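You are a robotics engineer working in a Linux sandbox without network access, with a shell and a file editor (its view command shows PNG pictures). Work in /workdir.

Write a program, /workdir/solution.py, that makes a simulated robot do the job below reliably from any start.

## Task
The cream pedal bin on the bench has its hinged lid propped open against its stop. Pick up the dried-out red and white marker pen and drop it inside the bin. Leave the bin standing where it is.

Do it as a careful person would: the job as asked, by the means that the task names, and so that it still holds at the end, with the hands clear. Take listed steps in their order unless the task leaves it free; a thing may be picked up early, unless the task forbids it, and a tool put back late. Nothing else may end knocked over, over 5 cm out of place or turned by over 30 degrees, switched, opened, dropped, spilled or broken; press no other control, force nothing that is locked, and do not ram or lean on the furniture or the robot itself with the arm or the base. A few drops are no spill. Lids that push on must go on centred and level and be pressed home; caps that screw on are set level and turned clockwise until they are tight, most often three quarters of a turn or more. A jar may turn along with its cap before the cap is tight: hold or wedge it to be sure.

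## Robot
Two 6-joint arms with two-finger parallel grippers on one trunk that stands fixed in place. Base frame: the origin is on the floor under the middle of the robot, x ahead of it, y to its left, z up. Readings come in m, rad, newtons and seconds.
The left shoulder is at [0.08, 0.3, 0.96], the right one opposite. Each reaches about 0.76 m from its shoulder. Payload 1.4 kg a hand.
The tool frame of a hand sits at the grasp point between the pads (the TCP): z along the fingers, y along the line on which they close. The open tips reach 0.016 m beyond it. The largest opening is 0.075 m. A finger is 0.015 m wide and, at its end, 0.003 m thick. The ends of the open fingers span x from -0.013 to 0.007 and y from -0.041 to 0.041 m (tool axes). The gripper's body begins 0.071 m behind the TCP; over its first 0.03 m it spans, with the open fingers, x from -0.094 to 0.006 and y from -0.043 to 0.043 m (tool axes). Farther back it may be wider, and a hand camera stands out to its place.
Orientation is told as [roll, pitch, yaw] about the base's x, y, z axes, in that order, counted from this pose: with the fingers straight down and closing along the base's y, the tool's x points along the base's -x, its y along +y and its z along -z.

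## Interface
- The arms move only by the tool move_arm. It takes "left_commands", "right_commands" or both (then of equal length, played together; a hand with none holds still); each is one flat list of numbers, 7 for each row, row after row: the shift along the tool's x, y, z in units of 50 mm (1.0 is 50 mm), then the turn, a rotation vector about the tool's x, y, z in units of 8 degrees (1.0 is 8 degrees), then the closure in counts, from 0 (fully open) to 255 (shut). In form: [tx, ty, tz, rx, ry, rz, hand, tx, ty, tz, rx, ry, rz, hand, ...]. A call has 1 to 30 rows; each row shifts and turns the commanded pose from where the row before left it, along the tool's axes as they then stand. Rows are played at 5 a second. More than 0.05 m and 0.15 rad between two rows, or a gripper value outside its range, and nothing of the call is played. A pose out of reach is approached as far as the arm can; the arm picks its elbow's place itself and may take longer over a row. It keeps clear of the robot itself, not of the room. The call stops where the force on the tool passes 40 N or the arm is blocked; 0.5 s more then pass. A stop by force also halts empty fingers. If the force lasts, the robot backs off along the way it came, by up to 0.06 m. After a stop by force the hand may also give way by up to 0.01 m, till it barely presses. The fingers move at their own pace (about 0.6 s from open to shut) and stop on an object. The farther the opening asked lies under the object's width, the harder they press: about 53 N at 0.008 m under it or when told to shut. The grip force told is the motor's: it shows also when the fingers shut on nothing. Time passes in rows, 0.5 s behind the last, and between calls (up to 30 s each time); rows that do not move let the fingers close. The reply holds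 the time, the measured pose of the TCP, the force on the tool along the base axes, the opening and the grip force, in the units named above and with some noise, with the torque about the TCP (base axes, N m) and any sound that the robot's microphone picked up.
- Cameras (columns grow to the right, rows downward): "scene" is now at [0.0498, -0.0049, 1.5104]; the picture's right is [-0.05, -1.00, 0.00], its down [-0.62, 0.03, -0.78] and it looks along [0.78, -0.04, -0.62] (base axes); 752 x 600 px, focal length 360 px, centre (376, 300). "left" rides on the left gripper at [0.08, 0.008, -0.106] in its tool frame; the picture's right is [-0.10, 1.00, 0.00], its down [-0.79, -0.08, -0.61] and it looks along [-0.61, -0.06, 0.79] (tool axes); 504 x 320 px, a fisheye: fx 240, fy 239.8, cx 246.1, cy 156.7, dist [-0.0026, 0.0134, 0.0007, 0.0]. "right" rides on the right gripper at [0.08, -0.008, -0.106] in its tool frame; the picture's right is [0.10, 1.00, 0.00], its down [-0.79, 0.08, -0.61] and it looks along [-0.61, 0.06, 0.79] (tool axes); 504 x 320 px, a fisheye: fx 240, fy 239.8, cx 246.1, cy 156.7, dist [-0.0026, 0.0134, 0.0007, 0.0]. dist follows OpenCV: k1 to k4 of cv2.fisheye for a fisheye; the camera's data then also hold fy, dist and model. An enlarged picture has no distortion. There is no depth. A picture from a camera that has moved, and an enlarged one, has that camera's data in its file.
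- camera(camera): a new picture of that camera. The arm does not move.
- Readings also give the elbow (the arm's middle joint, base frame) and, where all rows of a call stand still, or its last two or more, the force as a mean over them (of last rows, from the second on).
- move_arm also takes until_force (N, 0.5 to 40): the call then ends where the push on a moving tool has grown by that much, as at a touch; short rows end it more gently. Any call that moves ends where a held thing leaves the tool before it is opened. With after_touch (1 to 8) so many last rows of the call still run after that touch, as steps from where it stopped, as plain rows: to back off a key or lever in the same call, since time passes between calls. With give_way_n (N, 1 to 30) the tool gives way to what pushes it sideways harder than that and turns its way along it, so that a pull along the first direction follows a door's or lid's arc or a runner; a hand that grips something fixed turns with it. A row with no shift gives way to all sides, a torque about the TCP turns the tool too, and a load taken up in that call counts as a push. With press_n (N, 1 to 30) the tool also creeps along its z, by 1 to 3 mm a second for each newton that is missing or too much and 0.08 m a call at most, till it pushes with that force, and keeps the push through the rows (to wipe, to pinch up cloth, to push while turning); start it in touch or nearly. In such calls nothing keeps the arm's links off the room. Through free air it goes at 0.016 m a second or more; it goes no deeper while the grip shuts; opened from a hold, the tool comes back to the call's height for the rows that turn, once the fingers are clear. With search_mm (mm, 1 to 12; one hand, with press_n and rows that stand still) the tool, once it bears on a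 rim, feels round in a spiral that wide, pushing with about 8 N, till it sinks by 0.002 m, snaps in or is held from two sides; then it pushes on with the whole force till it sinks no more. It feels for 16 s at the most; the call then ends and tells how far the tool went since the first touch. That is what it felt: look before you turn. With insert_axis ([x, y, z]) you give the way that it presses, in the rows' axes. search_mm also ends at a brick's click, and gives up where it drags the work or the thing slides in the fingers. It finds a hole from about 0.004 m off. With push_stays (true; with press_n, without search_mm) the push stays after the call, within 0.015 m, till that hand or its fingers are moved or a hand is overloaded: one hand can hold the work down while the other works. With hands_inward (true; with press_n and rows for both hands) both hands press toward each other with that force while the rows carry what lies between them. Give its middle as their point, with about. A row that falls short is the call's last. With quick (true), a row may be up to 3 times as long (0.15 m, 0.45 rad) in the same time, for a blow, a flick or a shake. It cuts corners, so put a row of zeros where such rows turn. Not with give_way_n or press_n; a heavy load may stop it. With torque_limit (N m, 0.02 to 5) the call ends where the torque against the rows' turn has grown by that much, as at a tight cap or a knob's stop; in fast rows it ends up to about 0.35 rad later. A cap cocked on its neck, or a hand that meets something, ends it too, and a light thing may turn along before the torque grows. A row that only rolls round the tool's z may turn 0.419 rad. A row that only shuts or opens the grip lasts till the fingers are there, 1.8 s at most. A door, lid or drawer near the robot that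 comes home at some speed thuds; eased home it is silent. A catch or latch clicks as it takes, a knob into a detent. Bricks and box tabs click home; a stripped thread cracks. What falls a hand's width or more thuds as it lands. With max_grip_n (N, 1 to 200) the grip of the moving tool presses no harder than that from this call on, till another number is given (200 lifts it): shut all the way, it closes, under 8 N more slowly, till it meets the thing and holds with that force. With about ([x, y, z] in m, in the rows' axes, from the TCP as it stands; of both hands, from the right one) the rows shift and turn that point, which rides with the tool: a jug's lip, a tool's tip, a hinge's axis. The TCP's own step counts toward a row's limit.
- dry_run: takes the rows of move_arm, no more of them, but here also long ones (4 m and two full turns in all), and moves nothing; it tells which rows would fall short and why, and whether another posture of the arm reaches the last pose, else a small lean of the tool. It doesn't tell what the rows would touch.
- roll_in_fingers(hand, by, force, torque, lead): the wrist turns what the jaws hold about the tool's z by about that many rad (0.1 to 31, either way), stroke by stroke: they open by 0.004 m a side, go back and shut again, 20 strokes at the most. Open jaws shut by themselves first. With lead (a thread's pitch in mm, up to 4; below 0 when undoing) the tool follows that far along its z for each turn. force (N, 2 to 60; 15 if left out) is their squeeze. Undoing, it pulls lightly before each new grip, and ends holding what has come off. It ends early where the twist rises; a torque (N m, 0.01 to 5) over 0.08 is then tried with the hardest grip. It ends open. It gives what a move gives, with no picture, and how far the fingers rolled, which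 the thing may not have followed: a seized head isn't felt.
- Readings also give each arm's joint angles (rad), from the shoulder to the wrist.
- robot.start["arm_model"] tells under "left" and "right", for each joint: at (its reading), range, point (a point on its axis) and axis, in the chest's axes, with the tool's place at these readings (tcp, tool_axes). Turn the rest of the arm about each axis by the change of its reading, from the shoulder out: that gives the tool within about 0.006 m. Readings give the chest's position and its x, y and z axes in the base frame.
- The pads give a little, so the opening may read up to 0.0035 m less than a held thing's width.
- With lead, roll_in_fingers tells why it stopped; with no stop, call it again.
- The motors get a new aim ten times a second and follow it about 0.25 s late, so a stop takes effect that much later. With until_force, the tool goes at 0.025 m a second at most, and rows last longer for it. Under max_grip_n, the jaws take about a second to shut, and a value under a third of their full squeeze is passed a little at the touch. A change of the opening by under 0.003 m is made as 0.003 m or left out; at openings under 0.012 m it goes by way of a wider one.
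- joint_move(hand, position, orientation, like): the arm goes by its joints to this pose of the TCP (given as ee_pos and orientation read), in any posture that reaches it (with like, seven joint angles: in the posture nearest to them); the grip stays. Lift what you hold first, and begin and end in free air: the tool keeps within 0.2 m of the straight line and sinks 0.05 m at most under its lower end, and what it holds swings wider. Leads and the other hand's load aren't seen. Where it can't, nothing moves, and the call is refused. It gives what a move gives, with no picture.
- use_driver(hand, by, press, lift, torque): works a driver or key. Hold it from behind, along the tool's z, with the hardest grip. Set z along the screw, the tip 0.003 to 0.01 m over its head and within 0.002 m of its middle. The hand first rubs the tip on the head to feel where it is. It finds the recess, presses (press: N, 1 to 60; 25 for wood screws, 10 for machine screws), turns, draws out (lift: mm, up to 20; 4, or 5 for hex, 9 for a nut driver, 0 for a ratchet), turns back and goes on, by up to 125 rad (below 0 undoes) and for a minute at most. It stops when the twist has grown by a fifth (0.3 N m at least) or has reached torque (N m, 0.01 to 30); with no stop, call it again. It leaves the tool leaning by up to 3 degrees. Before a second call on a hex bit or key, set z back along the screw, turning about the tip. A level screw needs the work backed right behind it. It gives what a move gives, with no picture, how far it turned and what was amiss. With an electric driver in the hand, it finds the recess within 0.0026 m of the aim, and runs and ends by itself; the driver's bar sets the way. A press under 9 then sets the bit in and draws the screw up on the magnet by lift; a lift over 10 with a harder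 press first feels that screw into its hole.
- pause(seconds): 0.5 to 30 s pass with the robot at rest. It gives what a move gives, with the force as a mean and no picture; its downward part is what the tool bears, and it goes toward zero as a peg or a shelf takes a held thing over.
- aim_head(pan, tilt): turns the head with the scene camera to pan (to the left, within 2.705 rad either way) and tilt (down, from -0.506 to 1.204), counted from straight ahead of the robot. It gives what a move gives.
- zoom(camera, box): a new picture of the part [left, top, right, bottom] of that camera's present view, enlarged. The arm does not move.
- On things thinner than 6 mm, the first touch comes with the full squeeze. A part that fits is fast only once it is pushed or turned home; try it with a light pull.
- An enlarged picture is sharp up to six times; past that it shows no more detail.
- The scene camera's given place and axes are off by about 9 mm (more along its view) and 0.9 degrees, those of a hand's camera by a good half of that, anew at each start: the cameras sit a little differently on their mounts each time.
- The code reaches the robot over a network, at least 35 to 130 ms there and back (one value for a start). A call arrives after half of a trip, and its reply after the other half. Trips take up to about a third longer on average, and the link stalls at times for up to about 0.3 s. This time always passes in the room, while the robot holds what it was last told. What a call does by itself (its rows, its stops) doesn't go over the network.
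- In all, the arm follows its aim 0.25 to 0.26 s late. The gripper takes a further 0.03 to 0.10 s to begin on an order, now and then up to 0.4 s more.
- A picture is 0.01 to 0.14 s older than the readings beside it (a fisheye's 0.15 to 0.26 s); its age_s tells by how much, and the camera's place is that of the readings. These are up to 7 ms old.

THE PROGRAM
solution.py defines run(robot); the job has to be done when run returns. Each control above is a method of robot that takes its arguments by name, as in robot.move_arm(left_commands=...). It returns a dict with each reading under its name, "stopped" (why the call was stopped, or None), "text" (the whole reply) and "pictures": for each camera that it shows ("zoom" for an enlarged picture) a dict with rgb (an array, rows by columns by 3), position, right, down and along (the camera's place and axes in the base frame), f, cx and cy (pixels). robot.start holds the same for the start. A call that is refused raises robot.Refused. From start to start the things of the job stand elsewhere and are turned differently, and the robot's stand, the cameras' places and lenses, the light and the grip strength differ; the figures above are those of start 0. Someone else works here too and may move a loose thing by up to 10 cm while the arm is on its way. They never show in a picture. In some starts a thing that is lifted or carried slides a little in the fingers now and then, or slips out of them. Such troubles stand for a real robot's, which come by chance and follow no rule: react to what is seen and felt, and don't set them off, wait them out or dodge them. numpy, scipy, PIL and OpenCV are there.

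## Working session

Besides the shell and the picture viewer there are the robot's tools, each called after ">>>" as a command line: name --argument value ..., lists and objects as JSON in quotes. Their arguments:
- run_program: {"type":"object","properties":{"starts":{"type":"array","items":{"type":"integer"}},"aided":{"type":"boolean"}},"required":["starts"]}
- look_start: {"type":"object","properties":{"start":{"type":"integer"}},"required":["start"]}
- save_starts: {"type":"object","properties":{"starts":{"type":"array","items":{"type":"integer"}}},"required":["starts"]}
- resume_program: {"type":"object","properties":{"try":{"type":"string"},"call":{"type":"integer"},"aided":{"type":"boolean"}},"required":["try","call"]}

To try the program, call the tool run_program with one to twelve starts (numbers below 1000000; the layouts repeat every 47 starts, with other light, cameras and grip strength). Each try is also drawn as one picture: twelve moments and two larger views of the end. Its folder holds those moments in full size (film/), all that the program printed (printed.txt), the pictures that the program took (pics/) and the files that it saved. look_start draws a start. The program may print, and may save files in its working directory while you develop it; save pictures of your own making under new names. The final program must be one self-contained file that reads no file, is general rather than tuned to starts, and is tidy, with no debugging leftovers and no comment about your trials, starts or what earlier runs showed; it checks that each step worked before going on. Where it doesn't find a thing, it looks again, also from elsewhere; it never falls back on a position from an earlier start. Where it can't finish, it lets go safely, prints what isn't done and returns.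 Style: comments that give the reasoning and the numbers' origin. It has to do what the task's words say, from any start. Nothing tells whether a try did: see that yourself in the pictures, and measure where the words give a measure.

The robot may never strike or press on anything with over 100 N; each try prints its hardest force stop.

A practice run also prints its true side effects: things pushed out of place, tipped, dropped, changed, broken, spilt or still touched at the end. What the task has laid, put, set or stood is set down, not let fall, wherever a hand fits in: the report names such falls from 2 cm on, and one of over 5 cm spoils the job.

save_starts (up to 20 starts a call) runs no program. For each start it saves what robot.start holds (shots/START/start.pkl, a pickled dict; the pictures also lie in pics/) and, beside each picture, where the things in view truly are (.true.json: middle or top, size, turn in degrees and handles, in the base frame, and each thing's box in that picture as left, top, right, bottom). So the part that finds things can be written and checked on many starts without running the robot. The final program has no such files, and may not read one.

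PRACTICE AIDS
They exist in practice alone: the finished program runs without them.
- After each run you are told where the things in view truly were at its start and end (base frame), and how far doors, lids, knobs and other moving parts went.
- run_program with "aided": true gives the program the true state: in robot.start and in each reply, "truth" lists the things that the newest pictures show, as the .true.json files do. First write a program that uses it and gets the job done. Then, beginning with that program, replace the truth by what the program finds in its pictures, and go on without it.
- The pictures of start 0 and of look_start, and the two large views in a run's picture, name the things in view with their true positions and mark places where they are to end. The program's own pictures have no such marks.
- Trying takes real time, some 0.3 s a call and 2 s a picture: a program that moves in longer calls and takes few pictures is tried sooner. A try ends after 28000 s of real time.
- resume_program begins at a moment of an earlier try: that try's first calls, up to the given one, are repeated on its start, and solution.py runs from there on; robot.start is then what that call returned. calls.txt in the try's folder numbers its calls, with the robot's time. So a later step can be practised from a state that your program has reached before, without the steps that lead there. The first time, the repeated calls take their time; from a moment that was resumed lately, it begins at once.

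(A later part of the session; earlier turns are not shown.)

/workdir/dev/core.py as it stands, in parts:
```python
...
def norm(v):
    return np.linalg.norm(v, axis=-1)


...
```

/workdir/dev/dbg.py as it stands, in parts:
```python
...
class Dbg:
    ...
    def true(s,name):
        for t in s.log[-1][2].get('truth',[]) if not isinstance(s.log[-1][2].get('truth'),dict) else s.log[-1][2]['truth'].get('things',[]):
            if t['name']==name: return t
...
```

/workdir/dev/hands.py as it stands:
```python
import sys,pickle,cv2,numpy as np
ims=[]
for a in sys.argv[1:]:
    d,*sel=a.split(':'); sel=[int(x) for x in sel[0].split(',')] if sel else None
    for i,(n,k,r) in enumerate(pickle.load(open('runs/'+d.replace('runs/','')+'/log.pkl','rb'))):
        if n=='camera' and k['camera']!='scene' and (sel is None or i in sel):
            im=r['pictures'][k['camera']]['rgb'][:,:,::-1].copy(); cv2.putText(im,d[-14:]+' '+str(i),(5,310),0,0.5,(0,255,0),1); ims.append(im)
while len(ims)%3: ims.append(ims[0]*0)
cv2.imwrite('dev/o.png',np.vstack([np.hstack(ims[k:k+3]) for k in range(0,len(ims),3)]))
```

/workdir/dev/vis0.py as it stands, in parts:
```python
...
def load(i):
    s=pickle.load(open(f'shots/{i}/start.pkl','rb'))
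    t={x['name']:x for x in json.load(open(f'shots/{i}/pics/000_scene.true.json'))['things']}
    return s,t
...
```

>>> run_program --starts '[9,11,12,13,14,15,16,17,19,20,21,22]' --aided true

```text
start 9: the program ran to its end; ended at 46 s after 26 calls; force stops 0; side effects: none; picture: runs/018_start9/film.png
truly, at the start (base frame, m): marker pen middle [0.525, 0.12, 0.869], turned -107.0 degrees; pedal bin middle [0.621, -0.125, 1.032], turned -90.0 degrees; rubber stamp middle [0.581, 0.295, 0.899], turned -90.0 degrees; pedal middle [0.471, -0.125, 0.899], turned to -0.0 degrees (shut 0.0, open 6.0); cash drawer middle [0.617, 0.12, 0.749], slid to 0.0 (shut 0.0, open 0.27); butter cracker box middle [0.778, 0.357, 0.966], turned 84.0 degrees; chicken cracker box middle [0.774, 0.155, 0.927], turned 95.0 degrees; left bench cupboard door middle [0.499, -0.341, 0.486], turned to 0.0 degrees (shut 0.0, open 108.0); flap middle [0.774, 0.155, 0.994], turned to -0.0 degrees (shut 0.0, open 170.0); flap middle [0.778, 0.357, 1.072], turned to -0.0 degrees (shut 0.0, open 170.0); stock card middle [0.825, -0.36, 0.86], turned -93.0 degrees
truly, at the end (base frame, m): marker pen middle [0.594, -0.101, 0.951], turned -26.0 degrees; pedal bin middle [0.621, -0.125, 1.032], turned -90.0 degrees; pedal middle [0.471, -0.125, 0.899], turned to -0.0 degrees (shut 0.0, open 6.0); rubber stamp middle [0.581, 0.295, 0.899], turned -90.0 degrees; left bench cupboard door middle [0.499, -0.341, 0.486], turned to 0.0 degrees (shut 0.0, open 108.0); stock card middle [0.825, -0.36, 0.86], turned -93.0 degrees
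truly, parts that move: pedal turns from 0 (shut) to 6 (open) degrees: -0 at the start, -0 to -0 on the way, -0 at the end; cash drawer slides from 0 (shut) to 270 (open) mm: 0 at the start, 0 to 0 on the way, 0 at the end; left bench cupboard door turns from 0 (shut) to 108 (open) degrees: 0 at the start, 0 to 0 on the way, 0 at the end; flap turns from 0 (shut) to 170 (open) degrees: -0 at the start, -0 to -0 on the way, -0 at the end; flap turns from 0 (shut) to 170 (open) degrees: -0 at the start, -0 to -0 on the way, -0 at the end; flap turns from 0 (shut) to 170 (open) degrees: -0 at the start, -0 to -0 on the way, -0 at the end; void key slides from 0 (shut) to 3 (open) mm: -0 at the start, -0 to -0 on the way, -0 at the end; clear key slides from 0 (shut) to 3 (open) mm: -0 at the start, -0 to -0 on the way, -0 at the end
survey [-16.  -8.] pen [0.5172 0.1119] [-8. -8.]
grasp left along -0.03 p/l/s [ 0. -9.  0.] gap 0.056 cost 0.9
  bench 0 0.7 pressed [ 1. -1. 11.] F 4.5
  held [-30.  -0.   9.] 0 -> -30.0 w 0.0178 true-read [  9.   1. -18.]
  rim 17 [ 18. -14.  17.]
drop D 0.722 margin 0.055 gap 0.028 above 0.071 roll/pitch [0. 5.]
  DROP true r,z 0.035 1.276 true-est [26.  7. -3.] rest [-2.  1. -2.]
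   36.5 ['heard: thud']
The pen is in the bin.

start 11: the program ran to its end; ended at 100 s after 41 calls; force stops 0; side effects: none; picture: runs/018_start11/film.png
truly, at the start (base frame, m): marker pen middle [0.616, 0.165, 0.869], turned -127.0 degrees; pedal bin middle [0.633, -0.135, 1.032], turned -105.0 degrees; pedal middle [0.488, -0.096, 0.899], turned to -0.0 degrees (shut 0.0, open 6.0); rubber stamp middle [0.631, 0.295, 0.899], turned -90.0 degrees; cash drawer middle [0.667, 0.12, 0.749], slid to 0.0 (shut 0.0, open 0.27); left bench cupboard door middle [0.549, -0.341, 0.486], turned to 0.0 degrees (shut 0.0, open 108.0); butter cracker box middle [0.828, 0.357, 0.966], turned 84.0 degrees; ink pad lid middle [0.833, -0.225, 0.876], turned to -0.0 degrees (shut 0.0, open 180.0); chicken cracker box middle [0.824, 0.155, 0.927], turned 95.0 degrees
truly, at the end (base frame, m): marker pen middle [0.656, 0.243, 0.869], turned -128.0 degrees; pedal bin middle [0.633, -0.135, 1.032], turned -105.0 degrees; pedal middle [0.488, -0.096, 0.899], turned to -0.0 degrees (shut 0.0, open 6.0); rubber stamp middle [0.631, 0.295, 0.899], turned -90.0 degrees; left bench cupboard door middle [0.549, -0.341, 0.486], turned to 0.0 degrees (shut 0.0, open 108.0)
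truly, parts that move: pedal turns from 0 (shut) to 6 (open) degrees: -0 at the start, -0 to -0 on the way, -0 at the end; cash drawer slides from 0 (shut) to 270 (open) mm: 0 at the start, 0 to 0 on the way, 0 at the end; left bench cupboard door turns from 0 (shut) to 108 (open) degrees: 0 at the start, 0 to 0 on the way, 0 at the end; ink pad lid turns from 0 (shut) to 180 (open) degrees: -0 at the start, -0 to -0 on the way, -0 at the end; flap turns from 0 (shut) to 170 (open) degrees: -0 at the start, -0 to -0 on the way, -0 at the end; flap turns from 0 (shut) to 170 (open) degrees: -0 at the start, -0 to -0 on the way, -0 at the end; flap turns from 0 (shut) to 170 (open) degrees: -0 at the start, -0 to -0 on the way, -0 at the end; void key slides from 0 (shut) to 3 (open) mm: -0 at the start, -0 to -0 on the way, -0 at the end
survey [ 0. -7.] pen [0.6253 0.1584] [ 9. -7.]
grasp left along -0.03 p/l/s [-20.  12.   0.] gap 0.046 cost 1.7
  sight 7 None moved [-37. -89.]
Starting afresh: the pen is no longer where it was seen.
survey [-0. -7.] pen [0.6664 0.2367] [10. -6.]
  sight 12 None moved [10. -6.]
Starting afresh: the pen is no longer where it was seen.
survey [-0. -7.] pen [0.6665 0.2367] [10. -6.]
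  sight 16 None moved [10. -6.]
Starting afresh: the pen is no longer where it was seen.
survey [-0. -7.] pen [0.6665 0.2367] [11. -6.]
grasp left along -0.045 p/l/s [ 40.   0. -10.] gap 0.019 cost 6.4
grasp left along -0.045 p/l/s [ 40. -12.   0.] gap 0.024 cost 7.5
  sight 22 None moved [27. -3.]
Starting afresh: the pen is no longer where it was seen.
survey [-0. -7.] pen [0.666  0.2367] [10. -6.]
grasp left along -0.045 p/l/s [ 40.   0. -20.] gap 0.019 cost 7.7
  sight 27 None moved [10. -6.]
Starting afresh: the pen is no longer where it was seen.
survey [ 0. -7.] pen [0.6666 0.2367] [11. -6.]
grasp left along -0.045 p/l/s [40. -9.  0.] gap 0.019 cost 7.8
  sight 31 None moved [11. -6.]
Starting afresh: the pen is no longer where it was seen.
survey [ 0. -7.] pen [0.6664 0.2369] [10. -6.]
  sight 35 None moved [10. -6.]
Starting afresh: the pen is no longer where it was seen.
survey [ 0. -7.] pen [0.6665 0.2369] [11. -6.]
  sight 39 None moved [11. -6.]
Starting afresh: the pen is no longer where it was seen.
survey [ 0. -7.] pen [0.6658 0.2369] [10. -6.]
Not done: the pen is not in the bin.

start 12: the program ran to its end; ended at 51 s after 31 calls; force stops 0; side effects: none; picture: runs/018_start12/film.png
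truly, at the start (base frame, m): marker pen middle [0.531, 0.163, 0.869], turned -83.0 degrees; pedal bin middle [0.621, -0.125, 1.032], turned -90.0 degrees; rubber stamp middle [0.581, 0.295, 0.899], turned -90.0 degrees; pedal middle [0.471, -0.125, 0.899], turned to -0.0 degrees (shut 0.0, open 6.0); cash drawer middle [0.617, 0.12, 0.749], slid to 0.0 (shut 0.0, open 0.27); butter cracker box middle [0.778, 0.357, 0.966], turned 84.0 degrees; chicken cracker box middle [0.774, 0.155, 0.927], turned 95.0 degrees; left bench cupboard door middle [0.499, -0.341, 0.486], turned to 0.0 degrees (shut 0.0, open 108.0); flap middle [0.774, 0.155, 0.994], turned to -0.0 degrees (shut 0.0, open 170.0); flap middle [0.778, 0.357, 1.072], turned to -0.0 degrees (shut 0.0, open 170.0); stock card middle [0.825, -0.36, 0.86], turned -93.0 degrees
truly, at the end (base frame, m): marker pen middle [0.627, -0.092, 0.892], turned 40.0 degrees; pedal bin middle [0.621, -0.125, 1.032], turned -90.0 degrees; pedal middle [0.471, -0.125, 0.899], turned to -0.0 degrees (shut 0.0, open 6.0); rubber stamp middle [0.581, 0.295, 0.899], turned -90.0 degrees; left bench cupboard door middle [0.499, -0.341, 0.486], turned to 0.0 degrees (shut 0.0, open 108.0); stock card middle [0.825, -0.36, 0.86], turned -93.0 degrees
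truly, parts that move: pedal turns from 0 (shut) to 6 (open) degrees: -0 at the start, -0 to -0 on the way, -0 at the end; cash drawer slides from 0 (shut) to 270 (open) mm: 0 at the start, 0 to 0 on the way, 0 at the end; left bench cupboard door turns from 0 (shut) to 108 (open) degrees: 0 at the start, 0 to 0 on the way, 0 at the end; flap turns from 0 (shut) to 170 (open) degrees: -0 at the start, -0 to -0 on the way, -0 at the end; flap turns from 0 (shut) to 170 (open) degrees: -0 at the start, -0 to -0 on the way, -0 at the end; flap turns from 0 (shut) to 170 (open) degrees: -0 at the start, -0 to -0 on the way, -0 at the end; pedal bin lid turns from 0 (shut) to 94 (open) degrees: 94 at the start, 94 to 94 on the way, 94 at the end; flap turns from 0 (shut) to 170 (open) degrees: -0 at the start, -0 to -0 on the way, -0 at the end
survey [-4. -7.] pen [0.5331 0.1576] [ 2. -5.]
grasp left along -0.03 p/l/s [5. 6. 0.] gap 0.04 cost 0.5
  bench 1 -2.8 pressed [ 0. -2. 12.] F 4.3
  held [-30.  -0.  12.] 175 -> -24.0 w 0.0154 true-read [-12.  -1.   8.]
  rim 18 None
  rim 20 None
  rim 22 [22. -3. -7.]
drop D 0.72 margin 0.056 gap 0.031 above 0.079 roll/pitch [0.  2.5]
  DROP true r,z 0.051 1.287 true-est [  8. -10.  -4.] rest [-3. -3.  2.]
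   40.8 ['heard: thud']
The pen is in the bin.

start 13: the program ran to its end; ended at 45 s after 25 calls; force stops 0; side effects: none; picture: runs/018_start13/film.png
truly, at the start (base frame, m): marker pen middle [0.615, 0.127, 0.869], turned -164.0 degrees; pedal bin middle [0.671, -0.075, 1.032], turned -90.0 degrees; rubber stamp middle [0.631, 0.345, 0.899], turned -90.0 degrees; pedal middle [0.521, -0.075, 0.899], turned to -0.0 degrees (shut 0.0, open 6.0); cash drawer middle [0.667, 0.17, 0.749], slid to 0.0 (shut 0.0, open 0.27); left bench cupboard door middle [0.549, -0.291, 0.486], turned to 0.0 degrees (shut 0.0, open 108.0); chicken cracker box middle [0.824, 0.205, 0.927], turned 95.0 degrees; flap middle [0.824, 0.205, 0.994], turned to -0.0 degrees (shut 0.0, open 170.0); butter cracker box middle [0.828, 0.407, 0.966], turned 84.0 degrees
truly, at the end (base frame, m): marker pen middle [0.697, -0.101, 0.893], turned 143.0 degrees; pedal bin middle [0.671, -0.075, 1.032], turned -90.0 degrees; pedal middle [0.521, -0.075, 0.899], turned to -0.0 degrees (shut 0.0, open 6.0); rubber stamp middle [0.631, 0.345, 0.899], turned -90.0 degrees; left bench cupboard door middle [0.549, -0.291, 0.486], turned to 0.0 degrees (shut 0.0, open 108.0)
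truly, parts that move: pedal turns from 0 (shut) to 6 (open) degrees: -0 at the start, -0 to -0 on the way, -0 at the end; cash drawer slides from 0 (shut) to 270 (open) mm: 0 at the start, 0 to 0 on the way, 0 at the end; left bench cupboard door turns from 0 (shut) to 108 (open) degrees: 0 at the start, 0 to 0 on the way, 0 at the end; flap turns from 0 (shut) to 170 (open) degrees: -0 at the start, -0 to -0 on the way, -0 at the end; flap turns from 0 (shut) to 170 (open) degrees: -0 at the start, -0 to -0 on the way, -0 at the end; flap turns from 0 (shut) to 170 (open) degrees: -0 at the start, -0 to -0 on the way, -0 at the end; clear key slides from 0 (shut) to 3 (open) mm: -0 at the start, -0 to -0 on the way, -0 at the end; flap turns from 0 (shut) to 170 (open) degrees: -0 at the start, -0 to -0 on the way, -0 at the end
survey [16. -3.] pen [0.6398 0.1233] [25. -4.]
grasp left along -0.03 p/l/s [ 20. -12.   0.] gap 0.044 cost 1.4
  bench 0 2.7 pressed [-0. -1. 13.] F 5.3
  held [-28.   0.  23.] -20 -> -32.0 w 0.0183 true-read [  9.   1. -14.]
  rim 17 [17.  0. 11.]
drop D 0.721 margin 0.053 gap 0.029 above 0.08 roll/pitch [0. 5.]
  DROP true r,z 0.036 1.29 true-est [11.  1. -5.] rest [-3. -2.  5.]
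   35.7 ['heard: thud']
The pen is in the bin.

start 14: the program ran to its end; ended at 45 s after 27 calls; force stops 0; side effects: none; picture: runs/018_start14/film.png
truly, at the start (base frame, m): marker pen middle [0.573, 0.069, 0.869], turned -160.0 degrees; pedal bin middle [0.671, -0.125, 1.032], turned -90.0 degrees; pedal middle [0.521, -0.125, 0.899], turned to -0.0 degrees (shut 0.0, open 6.0); rubber stamp middle [0.631, 0.295, 0.899], turned -90.0 degrees; cash drawer middle [0.667, 0.12, 0.749], slid to 0.0 (shut 0.0, open 0.27); left bench cupboard door middle [0.549, -0.341, 0.486], turned to 0.0 degrees (shut 0.0, open 108.0); butter cracker box middle [0.828, 0.357, 0.966], turned 84.0 degrees
truly, at the end (base frame, m): marker pen middle [0.663, -0.156, 0.894], turned 122.0 degrees; pedal bin middle [0.671, -0.125, 1.032], turned -90.0 degrees; pedal middle [0.521, -0.125, 0.899], turned to -0.0 degrees (shut 0.0, open 6.0); rubber stamp middle [0.631, 0.295, 0.899], turned -90.0 degrees; left bench cupboard door middle [0.549, -0.341, 0.486], turned to 0.0 degrees (shut 0.0, open 108.0)
truly, parts that move: pedal turns from 0 (shut) to 6 (open) degrees: -0 at the start, -0 to -0 on the way, -0 at the end; cash drawer slides from 0 (shut) to 270 (open) mm: 0 at the start, 0 to 0 on the way, 0 at the end; left bench cupboard door turns from 0 (shut) to 108 (open) degrees: 0 at the start, 0 to 0 on the way, 0 at the end; flap turns from 0 (shut) to 170 (open) degrees: -0 at the start, -0 to -0 on the way, -0 at the end; flap turns from 0 (shut) to 170 (open) degrees: -0 at the start, -0 to -0 on the way, -0 at the end; flap turns from 0 (shut) to 170 (open) degrees: -0 at the start, -0 to -0 on the way, -0 at the end; pedal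 bin lid turns from 0 (shut) to 94 (open) degrees: 94 at the start, 94 to 94 on the way, 94 at the end; flap turns from 0 (shut) to 170 (open) degrees: -0 at the start, -0 to -0 on the way, -0 at the end
survey [-3.  2.] pen [0.575  0.0688] [ 2. -0.]
grasp left along -0.03 p/l/s [ 15. -12.   0.] gap 0.036 cost 1.4
  bench 0 4.2 pressed [ 0. -2. 14.] F 6.3
  held [-29.  -0.  20.] -15 -> -31.0 w 0.0185 true-read [  9.  -3. -18.]
  rim 18 [-4. -1. 16.]
drop D 0.745 margin 0.048 gap 0.03 above 0.081 roll/pitch [ 0. 10.]
  DROP true r,z 0.056 1.291 true-est [ 9. -8. -7.] rest [-4.  5.  7.]
   35.7 ['heard: thud']
The pen is in the bin.

start 15: the program ran to its end; ended at 50 s after 30 calls; force stops 0; side effects: none; picture: runs/018_start15/film.png
truly, at the start (base frame, m): marker pen middle [0.527, 0.135, 0.869], turned 0.0 degrees; pedal bin middle [0.571, -0.075, 1.032], turned -90.0 degrees; rubber stamp middle [0.531, 0.345, 0.899], turned -90.0 degrees; pedal middle [0.421, -0.075, 0.899], turned to -0.0 degrees (shut 0.0, open 6.0); cash drawer middle [0.567, 0.17, 0.749], slid to 0.0 (shut 0.0, open 0.27); chicken cracker box middle [0.724, 0.205, 0.927], turned 95.0 degrees; butter cracker box middle [0.728, 0.407, 0.966], turned 84.0 degrees; flap middle [0.724, 0.205, 0.994], turned to -0.0 degrees (shut 0.0, open 170.0); stock card middle [0.775, -0.31, 0.86], turned -93.0 degrees; flap middle [0.728, 0.407, 1.072], turned to -0.0 degrees (shut 0.0, open 170.0); left bench cupboard door middle [0.449, -0.291, 0.486], turned to 0.0 degrees (shut 0.0, open 108.0); bench scale tare button middle [0.714, -0.555, 0.879], slid to -0.0 (shut 0.0, open 0.002); graham cracker box middle [0.818, 0.377, 0.955], turned 94.0 degrees
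truly, at the end (base frame, m): marker pen middle [0.617, -0.091, 0.893], turned -44.0 degrees; pedal bin middle [0.571, -0.075, 1.032], turned -90.0 degrees; pedal middle [0.421, -0.075, 0.899], turned to -0.0 degrees (shut 0.0, open 6.0); rubber stamp middle [0.531, 0.345, 0.899], turned -90.0 degrees; stock card middle [0.775, -0.31, 0.86], turned -93.0 degrees; left bench cupboard door middle [0.449, -0.291, 0.486], turned to 0.0 degrees (shut 0.0, open 108.0); bench scale tare button middle [0.714, -0.555, 0.879], slid to -0.0 (shut 0.0, open 0.002)
truly, parts that move: pedal turns from 0 (shut) to 6 (open) degrees: -0 at the start, -0 to -0 on the way, -0 at the end; cash drawer slides from 0 (shut) to 270 (open) mm: 0 at the start, 0 to 0 on the way, 0 at the end; flap turns from 0 (shut) to 170 (open) degrees: -0 at the start, -0 to -0 on the way, -0 at the end; flap turns from 0 (shut) to 170 (open) degrees: -0 at the start, -0 to -0 on the way, -0 at the end; left bench cupboard door turns from 0 (shut) to 108 (open) degrees: 0 at the start, 0 to 0 on the way, 0 at the end; bench scale tare button slides from 0 (shut) to 2 (open) mm: -0 at the start, -0 to -0 on the way, -0 at the end; flap turns from 0 (shut) to 170 (open) degrees: -0 at the start, -0 to -0 on the way, -0 at the end; void key slides from 0 (shut) to 3 (open) mm: -0 at the start, -0 to -0 on the way, -0 at the end
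survey [ 0. 12.] pen [0.5285 0.1486] [ 2. 14.]
grasp left along -0.03 p/l/s [10. -6.  0.] gap 0.045 cost 0.4
  bench 1 -2.3 pressed [ 1.  2. 13.] F 6.6
  held [-30.  -0.  15.] 170 -> -26.0 w 0.0156 true-read [-15.  -3.  12.]
  rim 18 None
  rim 20 None
  rim 22 [14. -4. -9.]
drop D 0.651 margin 0.064 gap 0.033 above 0.064 roll/pitch [  0. -10.]
  DROP true r,z 0.025 1.263 true-est [  5.  -4. -13.] rest [-2. -2.  2.]
   40.7 ['heard: thud']
The pen is in the bin.

start 16: the program ran to its end; ended at 46 s after 26 calls; force stops 0; side effects: none; picture: runs/018_start16/film.png
truly, at the start (base frame, m): marker pen middle [0.53, 0.101, 0.869], turned -40.0 degrees; pedal bin middle [0.621, -0.125, 1.032], turned -90.0 degrees; rubber stamp middle [0.581, 0.295, 0.899], turned -90.0 degrees; pedal middle [0.471, -0.125, 0.899], turned to -0.0 degrees (shut 0.0, open 6.0); cash drawer middle [0.617, 0.12, 0.749], slid to 0.0 (shut 0.0, open 0.27); butter cracker box middle [0.778, 0.357, 0.966], turned 84.0 degrees; chicken cracker box middle [0.774, 0.155, 0.927], turned 95.0 degrees; left bench cupboard door middle [0.499, -0.341, 0.486], turned to 0.0 degrees (shut 0.0, open 108.0); flap middle [0.774, 0.155, 0.994], turned to -0.0 degrees (shut 0.0, open 170.0); flap middle [0.778, 0.357, 1.072], turned to -0.0 degrees (shut 0.0, open 170.0); stock card middle [0.825, -0.36, 0.86], turned -93.0 degrees
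truly, at the end (base frame, m): marker pen middle [0.634, -0.145, 0.893], turned -45.0 degrees; pedal bin middle [0.621, -0.125, 1.032], turned -90.0 degrees; pedal middle [0.471, -0.125, 0.899], turned to -0.0 degrees (shut 0.0, open 6.0); rubber stamp middle [0.581, 0.295, 0.899], turned -90.0 degrees; left bench cupboard door middle [0.499, -0.341, 0.486], turned to 0.0 degrees (shut 0.0, open 108.0); stock card middle [0.825, -0.36, 0.86], turned -93.0 degrees
truly, parts that move: pedal turns from 0 (shut) to 6 (open) degrees: -0 at the start, -0 to -0 on the way, -0 at the end; cash drawer slides from 0 (shut) to 270 (open) mm: 0 at the start, 0 to 0 on the way, 0 at the end; left bench cupboard door turns from 0 (shut) to 108 (open) degrees: 0 at the start, 0 to 0 on the way, 0 at the end; flap turns from 0 (shut) to 170 (open) degrees: -0 at the start, -0 to -0 on the way, -0 at the end; flap turns from 0 (shut) to 170 (open) degrees: -0 at the start, -0 to -0 on the way, -0 at the end; flap turns from 0 (shut) to 170 (open) degrees: -0 at the start, -0 to -0 on the way, -0 at the end; pedal bin lid turns from 0 (shut) to 94 (open) degrees: 94 at the start, 94 to 94 on the way, 94 at the end; flap turns from 0 (shut) to 170 (open) degrees: -0 at the start, -0 to -0 on the way, -0 at the end
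survey [-7.  2.] pen [0.5265 0.1042] [-4.  3.]
grasp left along -0.03 p/l/s [10.  3.  0.] gap 0.044 cost 0.3
  bench 0 1.5 pressed [ 2. -1. 12.] F 5.0
  held [-30.   0.  14.] 170 -> -27.0 w 0.0157 true-read [  7.  -4. -14.]
  rim 17 [ 3. -0. 11.]
drop D 0.709 margin 0.054 gap 0.031 above 0.075 roll/pitch [0.  2.5]
  DROP true r,z 0.046 1.275 true-est [ 10.   1. -14.] rest [-5. -1.  4.]
   35.4 ['heard: thud']
The pen is in the bin.

start 17: the program ran to its end; ended at 52 s after 28 calls; force stops 0; side effects: none; picture: runs/018_start17/film.png
truly, at the start (base frame, m): marker pen middle [0.541, 0.198, 0.869], turned -72.0 degrees; pedal bin middle [0.621, -0.025, 1.032], turned -90.0 degrees; rubber stamp middle [0.581, 0.395, 0.899], turned -90.0 degrees; cash drawer middle [0.617, 0.22, 0.749], slid to 0.0 (shut 0.0, open 0.27); pedal middle [0.471, -0.025, 0.899], turned to -0.0 degrees (shut 0.0, open 6.0); chicken cracker box middle [0.774, 0.255, 0.927], turned 95.0 degrees; flap middle [0.774, 0.255, 0.994], turned to -0.0 degrees (shut 0.0, open 170.0); left bench cupboard door middle [0.499, -0.241, 0.486], turned to 0.0 degrees (shut 0.0, open 108.0); butter cracker box middle [0.778, 0.457, 0.966], turned 84.0 degrees; bench scale tare button middle [0.764, -0.505, 0.879], slid to -0.0 (shut 0.0, open 0.002); stock card middle [0.825, -0.26, 0.86], turned -93.0 degrees
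truly, at the end (base frame, m): marker pen middle [0.653, -0.054, 0.892], turned -30.0 degrees; pedal bin middle [0.621, -0.025, 1.032], turned -90.0 degrees; pedal middle [0.471, -0.025, 0.899], turned to -0.0 degrees (shut 0.0, open 6.0); rubber stamp middle [0.581, 0.395, 0.899], turned -90.0 degrees; left bench cupboard door middle [0.499, -0.241, 0.486], turned to 0.0 degrees (shut 0.0, open 108.0); bench scale tare button middle [0.764, -0.505, 0.879], slid to -0.0 (shut 0.0, open 0.002); stock card middle [0.825, -0.26, 0.86], turned -93.0 degrees
truly, parts that move: cash drawer slides from 0 (shut) to 270 (open) mm: 0 at the start, 0 to 0 on the way, 0 at the end; pedal turns from 0 (shut) to 6 (open) degrees: -0 at the start, -0 to -0 on the way, -0 at the end; flap turns from 0 (shut) to 170 (open) degrees: -0 at the start, -0 to -0 on the way, -0 at the end; left bench cupboard door turns from 0 (shut) to 108 (open) degrees: 0 at the start, 0 to 0 on the way, 0 at the end; bench scale tare button slides from 0 (shut) to 2 (open) mm: -0 at the start, -0 to -0 on the way, -0 at the end; flap turns from 0 (shut) to 170 (open) degrees: -0 at the start, -0 to -0 on the way, -0 at the end; flap turns from 0 (shut) to 170 (open) degrees: -0 at the start, -0 to -0 on the way, -0 at the end; flap turns from 0 (shut) to 170 (open) degrees: -0 at the start, -0 to -0 on the way, -0 at the end
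survey [ 8. -1.] pen [0.558  0.2007] [17.  3.]
grasp left along -0.03 p/l/s [15.  0.  0.] gap 0.045 cost 0.5
  bench 1 -1.4 pressed [ 3.  2. 14.] F 6.4
  held [-29.   0.  17.] 165 -> -31.0 w 0.0158 true-read [-2. -0.  3.]
  rim 18 None
  rim 20 [25.  1. -2.]
drop D 0.661 margin 0.059 gap 0.033 above 0.058 roll/pitch [  0. -10.]
  DROP true r,z 0.02 1.271 true-est [11. -8. -1.] rest [-2. -2.  4.]
   42.3 ['heard: thud']
The pen is in the bin.

start 19: the program ran to its end; ended at 51 s after 28 calls; force stops 0; side effects: none; picture: runs/018_start19/film.png
truly, at the start (base frame, m): marker pen middle [0.49, 0.186, 0.869], turned -119.0 degrees; pedal bin middle [0.621, -0.125, 1.032], turned -90.0 degrees; rubber stamp middle [0.581, 0.295, 0.899], turned -90.0 degrees; pedal middle [0.471, -0.125, 0.899], turned to -0.0 degrees (shut 0.0, open 6.0); cash drawer middle [0.617, 0.12, 0.749], slid to 0.0 (shut 0.0, open 0.27); butter cracker box middle [0.778, 0.357, 0.966], turned 84.0 degrees; chicken cracker box middle [0.774, 0.155, 0.927], turned 95.0 degrees; left bench cupboard door middle [0.499, -0.341, 0.486], turned to 0.0 degrees (shut 0.0, open 108.0); flap middle [0.774, 0.155, 0.994], turned to -0.0 degrees (shut 0.0, open 170.0); flap middle [0.778, 0.357, 1.072], turned to -0.0 degrees (shut 0.0, open 170.0); stock card middle [0.825, -0.36, 0.86], turned -93.0 degrees
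truly, at the end (base frame, m): marker pen middle [0.649, -0.123, 0.893], turned 156.0 degrees; pedal bin middle [0.621, -0.125, 1.032], turned -90.0 degrees; pedal middle [0.471, -0.125, 0.899], turned to -0.0 degrees (shut 0.0, open 6.0); rubber stamp middle [0.581, 0.295, 0.899], turned -90.0 degrees; left bench cupboard door middle [0.499, -0.341, 0.486], turned to 0.0 degrees (shut 0.0, open 108.0); stock card middle [0.825, -0.36, 0.86], turned -93.0 degrees
truly, parts that move: pedal turns from 0 (shut) to 6 (open) degrees: -0 at the start, -0 to -0 on the way, -0 at the end; cash drawer slides from 0 (shut) to 270 (open) mm: 0 at the start, 0 to 0 on the way, 0 at the end; left bench cupboard door turns from 0 (shut) to 108 (open) degrees: 0 at the start, 0 to 0 on the way, 0 at the end; flap turns from 0 (shut) to 170 (open) degrees: -0 at the start, -0 to -0 on the way, -0 at the end; flap turns from 0 (shut) to 170 (open) degrees: -0 at the start, -0 to -0 on the way, -0 at the end; flap turns from 0 (shut) to 170 (open) degrees: -0 at the start, -0 to -0 on the way, -0 at the end; pedal bin lid turns from 0 (shut) to 94 (open) degrees: 94 at the start, 94 to 94 on the way, 94 at the end; flap turns from 0 (shut) to 170 (open) degrees: -0 at the start, -0 to -0 on the way, -0 at the end
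survey [-8. 18.] pen [0.4855 0.2036] [-4. 18.]
grasp left along -0.03 p/l/s [0. 0. 0.] gap 0.039 cost 0.3
  bench 0 0.1 pressed [ 3.  0. 10.] F 5.3
  held [-30.   0.   7.] 0 -> -33.0 w 0.0185 true-read [ 5.  0. -8.]
  rim 17 None
  rim 19 [13.  7.  5.]
drop D 0.707 margin 0.061 gap 0.032 above 0.079 roll/pitch [0. 0.]
  DROP true r,z 0.047 1.281 true-est [  7.   5. -10.] rest [-0. -1.  2.]
   40.6 ['heard: thud']
The pen is in the bin.

start 20: the program ran to its end; ended at 49 s after 29 calls; force stops 0; side effects: none; picture: runs/018_start20/film.png
truly, at the start (base frame, m): marker pen middle [0.602, 0.182, 0.869], turned 75.0 degrees; pedal bin middle [0.621, -0.125, 1.032], turned -90.0 degrees; rubber stamp middle [0.581, 0.295, 0.899], turned -90.0 degrees; pedal middle [0.471, -0.125, 0.899], turned to -0.0 degrees (shut 0.0, open 6.0); cash drawer middle [0.617, 0.12, 0.749], slid to 0.0 (shut 0.0, open 0.27); butter cracker box middle [0.778, 0.357, 0.966], turned 84.0 degrees; chicken cracker box middle [0.774, 0.155, 0.927], turned 95.0 degrees; left bench cupboard door middle [0.499, -0.341, 0.486], turned to 0.0 degrees (shut 0.0, open 108.0); flap middle [0.774, 0.155, 0.994], turned to -0.0 degrees (shut 0.0, open 170.0); flap middle [0.778, 0.357, 1.072], turned to -0.0 degrees (shut 0.0, open 170.0); stock card middle [0.825, -0.36, 0.86], turned -93.0 degrees
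truly, at the end (base frame, m): marker pen middle [0.581, -0.109, 0.893], turned -14.0 degrees; pedal bin middle [0.621, -0.125, 1.032], turned -90.0 degrees; pedal middle [0.471, -0.125, 0.899], turned to -0.0 degrees (shut 0.0, open 6.0); rubber stamp middle [0.581, 0.295, 0.899], turned -90.0 degrees; left bench cupboard door middle [0.499, -0.341, 0.486], turned to 0.0 degrees (shut 0.0, open 108.0); stock card middle [0.825, -0.36, 0.86], turned -93.0 degrees
truly, parts that move: pedal turns from 0 (shut) to 6 (open) degrees: -0 at the start, -0 to -0 on the way, -0 at the end; cash drawer slides from 0 (shut) to 270 (open) mm: 0 at the start, 0 to 0 on the way, 0 at the end; left bench cupboard door turns from 0 (shut) to 108 (open) degrees: 0 at the start, 0 to 0 on the way, 0 at the end; flap turns from 0 (shut) to 170 (open) degrees: -0 at the start, -0 to -0 on the way, -0 at the end; flap turns from 0 (shut) to 170 (open) degrees: -0 at the start, -0 to -0 on the way, -0 at the end; flap turns from 0 (shut) to 170 (open) degrees: -0 at the start, -0 to -0 on the way, -0 at the end; void key slides from 0 (shut) to 3 (open) mm: -0 at the start, -0 to -0 on the way, -0 at the end; flap turns from 0 (shut) to 170 (open) degrees: -0 at the start, -0 to -0 on the way, -0 at the end
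survey [  1. -10.] pen [0.6103 0.1703] [  8. -12.]
grasp left along -0.015 p/l/s [-15.   9. -10.] gap 0.041 cost 1.7
  bench 0 3.3 pressed [ 0. -1. 13.] F 4.6
  held [-14.  -0.   7.] 15 -> -14.0 w 0.0167 true-read [-3. -0.  0.]
  rim 17 None
  rim 19 None
  rim 21 [16. -8.  2.]
drop D 0.71 margin 0.055 gap 0.028 above 0.072 roll/pitch [0. 0.]
  DROP true r,z 0.048 1.261 true-est [ 12.  -1. -23.] rest [-1. -1.  2.]
   39.7 ['heard: thud']
The pen is in the bin.

start 21: the program ran to its end; ended at 52 s after 28 calls; force stops 0; side effects: none; picture: runs/018_start21/film.png
truly, at the start (base frame, m): marker pen middle [0.533, 0.092, 0.869], turned 74.0 degrees; pedal bin middle [0.621, -0.125, 1.032], turned -90.0 degrees; rubber stamp middle [0.581, 0.295, 0.899], turned -90.0 degrees; pedal middle [0.471, -0.125, 0.899], turned to -0.0 degrees (shut 0.0, open 6.0); cash drawer middle [0.617, 0.12, 0.749], slid to 0.0 (shut 0.0, open 0.27); butter cracker box middle [0.778, 0.357, 0.966], turned 84.0 degrees; chicken cracker box middle [0.774, 0.155, 0.927], turned 95.0 degrees; left bench cupboard door middle [0.499, -0.341, 0.486], turned to 0.0 degrees (shut 0.0, open 108.0); flap middle [0.774, 0.155, 0.994], turned to -0.0 degrees (shut 0.0, open 170.0); flap middle [0.778, 0.357, 1.072], turned to -0.0 degrees (shut 0.0, open 170.0); stock card middle [0.825, -0.36, 0.86], turned -93.0 degrees
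truly, at the end (base frame, m): marker pen middle [0.603, -0.085, 0.892], turned -94.0 degrees; pedal bin middle [0.621, -0.125, 1.032], turned -90.0 degrees; pedal middle [0.471, -0.125, 0.899], turned to -0.0 degrees (shut 0.0, open 6.0); rubber stamp middle [0.581, 0.295, 0.899], turned -90.0 degrees; left bench cupboard door middle [0.499, -0.341, 0.486], turned to 0.0 degrees (shut 0.0, open 108.0); stock card middle [0.825, -0.36, 0.86], turned -93.0 degrees
truly, parts that move: pedal turns from 0 (shut) to 6 (open) degrees: -0 at the start, -0 to -0 on the way, -0 at the end; cash drawer slides from 0 (shut) to 270 (open) mm: 0 at the start, 0 to 0 on the way, 0 at the end; left bench cupboard door turns from 0 (shut) to 108 (open) degrees: 0 at the start, 0 to 0 on the way, 0 at the end; flap turns from 0 (shut) to 170 (open) degrees: -0 at the start, -0 to -0 on the way, -0 at the end; flap turns from 0 (shut) to 170 (open) degrees: -0 at the start, -0 to -0 on the way, -0 at the end; flap turns from 0 (shut) to 170 (open) degrees: -0 at the start, -0 to -0 on the way, -0 at the end; ink pad lid turns from 0 (shut) to 180 (open) degrees: -0 at the start, -0 to -0 on the way, -0 at the end; pedal bin lid turns from 0 (shut) to 94 (open) degrees: 94 at the start, 94 to 94 on the way, 94 at the end
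survey [2. 6.] pen [0.5366 0.0969] [4. 5.]
grasp left along -0.03 p/l/s [5. 9. 0.] gap 0.038 cost 0.7
  bench 1 -0.9 pressed [ 2.  1. 14.] F 5.1
  held [-30.   0.  12.] -5 -> -31.0 w 0.0192 true-read [-2. -0.  1.]
  rim 18 None
  rim 20 [ 20. -11.  -0.]
drop D 0.725 margin 0.057 gap 0.031 above 0.075 roll/pitch [0.  2.5]
  DROP true r,z 0.037 1.283 true-est [20. -2. -4.] rest [-3.  1.  1.]
   42.1 ['heard: thud']
The pen is in the bin.

start 22: the program ran to its end; ended at 45 s after 26 calls; force stops 0; side effects: none; picture: runs/018_start22/film.png
truly, at the start (base frame, m): marker pen middle [0.54, 0.008, 0.869], turned -25.0 degrees; pedal bin middle [0.621, -0.175, 1.032], turned -90.0 degrees; pedal middle [0.471, -0.175, 0.899], turned to -0.0 degrees (shut 0.0, open 6.0); rubber stamp middle [0.581, 0.245, 0.899], turned -90.0 degrees; cash drawer middle [0.617, 0.07, 0.749], slid to 0.0 (shut 0.0, open 0.27); butter cracker box middle [0.778, 0.307, 0.966], turned 84.0 degrees; left bench cupboard door middle [0.499, -0.391, 0.486], turned to 0.0 degrees (shut 0.0, open 108.0); flap middle [0.778, 0.307, 1.072], turned to -0.0 degrees (shut 0.0, open 170.0); chicken cracker box middle [0.774, 0.105, 0.927], turned 95.0 degrees; flap middle [0.774, 0.105, 0.994], turned to -0.0 degrees (shut 0.0, open 170.0); stock card middle [0.825, -0.41, 0.86], turned -93.0 degrees; top bench drawer unit drawer middle [0.708, 0.59, 0.736], slid to 0.0 (shut 0.0, open 0.495)
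truly, at the end (base frame, m): marker pen middle [0.654, -0.198, 0.893], turned -37.0 degrees; pedal bin middle [0.621, -0.175, 1.032], turned -90.0 degrees; pedal middle [0.471, -0.175, 0.899], turned to -0.0 degrees (shut 0.0, open 6.0); rubber stamp middle [0.581, 0.245, 0.899], turned -90.0 degrees; left bench cupboard door middle [0.499, -0.391, 0.486], turned to 0.0 degrees (shut 0.0, open 108.0); stock card middle [0.825, -0.41, 0.86], turned -93.0 degrees
truly, parts that move: pedal turns from 0 (shut) to 6 (open) degrees: -0 at the start, -0 to -0 on the way, -0 at the end; cash drawer slides from 0 (shut) to 270 (open) mm: 0 at the start, 0 to 0 on the way, 0 at the end; left bench cupboard door turns from 0 (shut) to 108 (open) degrees: 0 at the start, 0 to 0 on the way, 0 at the end; flap turns from 0 (shut) to 170 (open) degrees: -0 at the start, -0 to -0 on the way, -0 at the end; flap turns from 0 (shut) to 170 (open) degrees: -0 at the start, -0 to -0 on the way, -0 at the end; top bench drawer unit drawer slides from 0 (shut) to 495 (open) mm: 0 at the start, 0 to 0 on the way, 0 at the end; void key slides from 0 (shut) to 3 (open) mm: -0 at the start, -0 to -0 on the way, -0 at the end; pedal bin lid turns from 0 (shut) to 94 (open) degrees: 94 at the start, 94 to 94 on the way, 94 at the end
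survey [-27.  -6.] pen [0.5177 0.0018] [-22.  -6.]
grasp left along -0.03 p/l/s [30. -3.  0.] gap 0.043 cost 1.1
  bench 0 1.1 pressed [-4.  0. 11.] F 3.2
  held [-26.  -0.  27.] 150 -> -25.0 w 0.0154 true-read [ 3. -0. -9.]
  rim 17 [11.  2.  5.]
drop D 0.742 margin 0.041 gap 0.029 above 0.072 roll/pitch [0.  7.5]
  DROP true r,z 0.041 1.283 true-est [ 9. -0. -4.] rest [-3. -2.  4.]
   35.4 ['heard: thud']
The pen is in the bin.
```

```bash
cd /workdir && python dev/hands.py 018_start11 && ls runs/018_start11/pics | head -40
```

```text
000_left.json
000_left.png
000_right.json
000_right.png
000_scene.json
000_scene.png
003_scene.json
003_scene.png
006_left.json
006_left.png
008_left.json
008_left.png
012_scene.json
012_scene.png
015_left.json
015_left.png
018_scene.json
018_scene.png
021_left.json
021_left.png
023_scene.json
023_scene.png
026_left.json
026_left.png
028_left.json
028_left.png
032_scene.json
032_scene.png
035_left.json
035_left.png
037_scene.json
037_scene.png
040_left.json
040_left.png
042_scene.json
042_scene.png
045_left.json
045_left.png
047_scene.json
047_scene.png
```

View /workdir/dev/o.png

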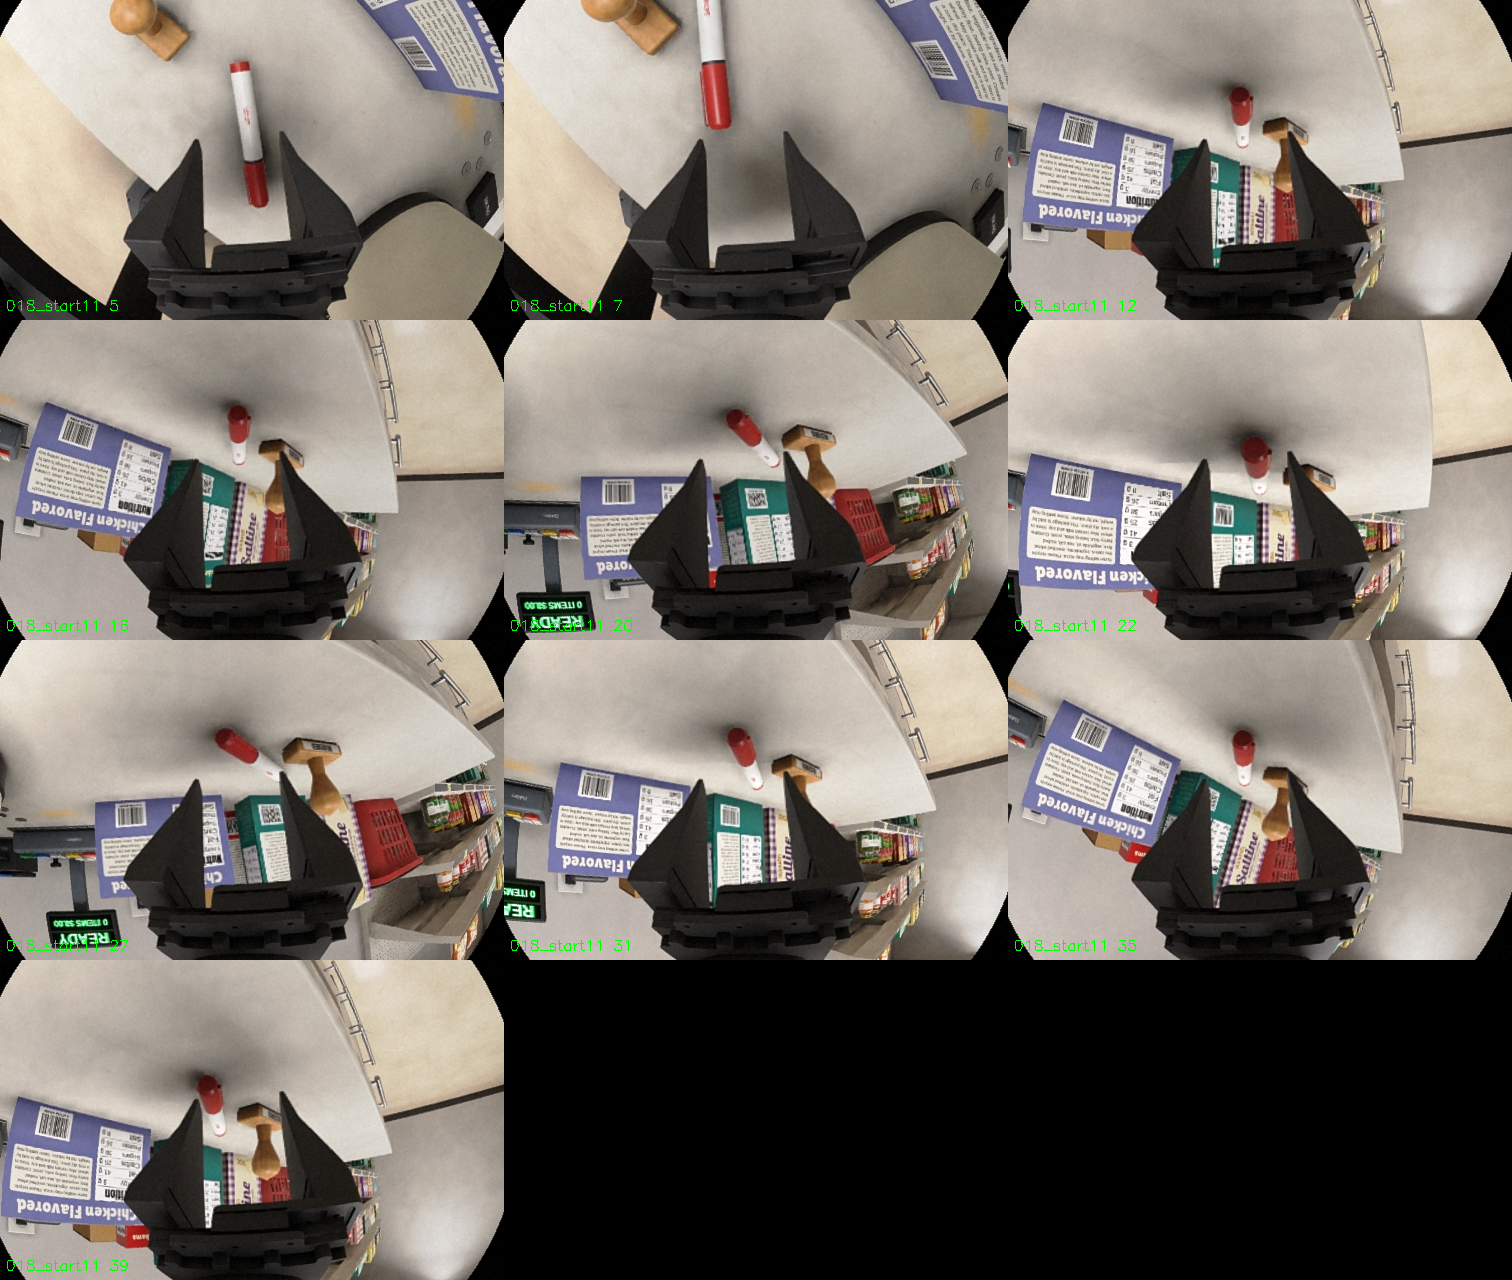

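```bash
cd /workdir && cat dev/t7.py; cat > dev/moves.py <<'E'
import pickle,glob,numpy as np
for f in sorted(glob.glob('runs/*/log.pkl')):
    log=pickle.load(open(f,'rb')); last=None; out=[]
    for i,(n,k,r) in enumerate(log):
        for t in r.get('truth') or []:
            if t['name']=='marker pen':
                c=np.array(t['centre'])
                if last is not None and abs(c[2]-0.869)<0.003 and abs(last[0][2]-0.869)<0.003 and np.linalg.norm(c-last[0])>0.01:
                    out.append((i,r.get('time'),last[0][:2],(c-last[0])[:2].round(3),np.linalg.norm(c-last[0]).round(3),last[1],t.get('turn_deg',t.get('turn'))))
                last=(c,t.get('turn_deg',t.get('turn')))
    print(f.split('/')[1],out)
E
python dev/moves.py | grep -v '\[\]'; python dev/moves.py | wc -l; python -c "
import json;print(json.load(open('shots/11/pics/000_scene.true.json')))" | head -c 1500; ls shots/11 shots/11/pics; nproc
```

```text
# offline: pen finder on all logged hand pictures taken with open fingers, and on the saved scene pictures
import pickle,glob,json,sys
exec(open('dev/core.py').read()+open('dev/dbg.py').read())
E=[]
for f in sorted(glob.glob('runs/*/log.pkl')):
    if f.split('/')[1]<(sys.argv[1] if len(sys.argv)>1 else '006'): continue
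    last=None; out=[]
    for i,(n,k,r) in enumerate(pickle.load(open(f,'rb'))):
        if 'left_ee_pos' in r: last=r
        if n=='camera' and k['camera']=='left' and last['left_grip_width']>0.04 and last['left_ee_pos'][2]<1.05:
            t=[x for x in r.get('truth',[]) if x['name']=='marker pen']
            p=pen_from_hand(View(r['pictures']['left']),np.array(last['left_ee_pos']))
            if p is None: out.append(f'{i}:None'); continue
            if t:
                ax=heading(np.radians(t[0]['yaw'])); d=p[0]-t[0]['centre']
                out.append(f"{i}:({d@ax*1e3:.0f},{d@np.cross(UP,ax)*1e3:.0f},{np.degrees(np.arctan2(np.cross(ax,p[1])[2],ax@p[1])):.0f}|{DBG.cost:.2f})")
    print(f.split('/')[1],*out)
for i in range(36):
    s=pickle.load(open(f'shots/{i}/start.pkl','rb')); t={x['name']:x for x in json.load(open(f'shots/{i}/pics/000_scene.true.json'))['things']}
    v=View(s['pictures']['scene']); b,e=find_bin(v); v=v.nudged(e); px=find_pen(v,0.2)
    if px is None: print(i,'no pen'); continue
    p=pen_pose(v,px); m=t['marker pen']; ends=v.on_level(px,PEN_Z)
    E.append(np.r_[(b-t['pedal bin']['centre'])[:2]*1e3,(p[0]-m['centre'])[:2]*1e3,(np.degrees(np.arctan2(p[1][1],p[1][0]))-m['yaw']+180)%360-180,(norm(ends[0]-ends[1])-red_ends(v,ends)[1].sum())*1e3,DBG.cost])
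E=np.array(E); print(E.mean(0),E.std(0),np.abs(E).max(0),sep='\n')
0
{'time_s': 0.0, 'things': [{'name': 'marker pen', 'centre': [0.616, 0.165, 0.869], 'size': [0.135, 0.02, 0.018], 'yaw': -127.0, 'tilt': 0, 'foot_top_z': [0.86, 0.878], 'box': [255, 317, 299, 340]}, {'name': 'pedal bin', 'centre': [0.633, -0.135, 1.032], 'size': [0.25, 0.25, 0.345], 'yaw': -105.0, 'tilt': 0, 'foot_top_z': [0.86, 1.205], 'box': [330, 163, 454, 346]}, {'name': 'pedal', 'centre': [0.488, -0.096, 0.899], 'handles': [[0.485, -0.096, 0.904]], 'moves': 'turns', 'axis': [-0.26, -0.97, 0.0], 'pivot': [0.725, -0.159, 0.896], 'now': -0.0, 'shut_open': [0.0, 6.0], 'box': [363, 337, 404, 358]}, {'name': 'rubber stamp', 'centre': [0.631, 0.295, 0.899], 'size': [0.062, 0.032, 0.078], 'yaw': -90.0, 'tilt': 0, 'foot_top_z': [0.86, 0.938], 'handles': [[0.631, 0.295, 0.921]], 'box': [211, 311, 239, 338]}, {'name': 'cash drawer', 'centre': [0.667, 0.12, 0.749], 'handles': [[0.488, 0.12, 0.77]], 'moves': 'slides', 'axis': [-1.0, 0.0, 0.0], 'now': 0.0, 'shut_open': [0.0, 0.27], 'box': [226, 359, 375, 400]}, {'name': 'left bench cupboard door', 'centre': [0.549, -0.341, 0.486], 'handles': [[0.502, -0.493, 0.697]], 'moves': 'turns', 'axis': [0.0, 0.0, -1.0], 'pivot': [0.54, -0.141, 0.484], 'now': 0.0, 'shut_open': [0.0, 108.0], 'box': [390, 338, 531, 446]}, {'name': 'butter cracker box', 'centre': [0.828, 0.357, 0.966], 'size': [0.127, 0.056, 0.212], 'yaw': 84.0, 'tilt': 0, 'foot_top_z': [0.86, 1.072], 'box': [158, 219, 240, 293]}, {'name': 'ink pad lid', 'centre': [0.833, -0.225, 0.shots/11:
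pics
start.pkl

shots/11/pics:
000_left.json
000_left.png
000_left.true.json
000_right.json
000_right.png
000_right.true.json
000_scene.json
000_scene.png
000_scene.true.json
2Traceback (most recent call last):
  File "/workdir/dev/moves.py", line 4, in <module>
    for i,(n,k,r) in enumerate(log):
          ^^^^^^^
ValueError: not enough values to unpack (expected 3, got 2)
Traceback (most recent call last):
  File "/workdir/dev/moves.py", line 4, in <module>
    for i,(n,k,r) in enumerate(log):
          ^^^^^^^
ValueError: not enough values to unpack (expected 3, got 2)
```

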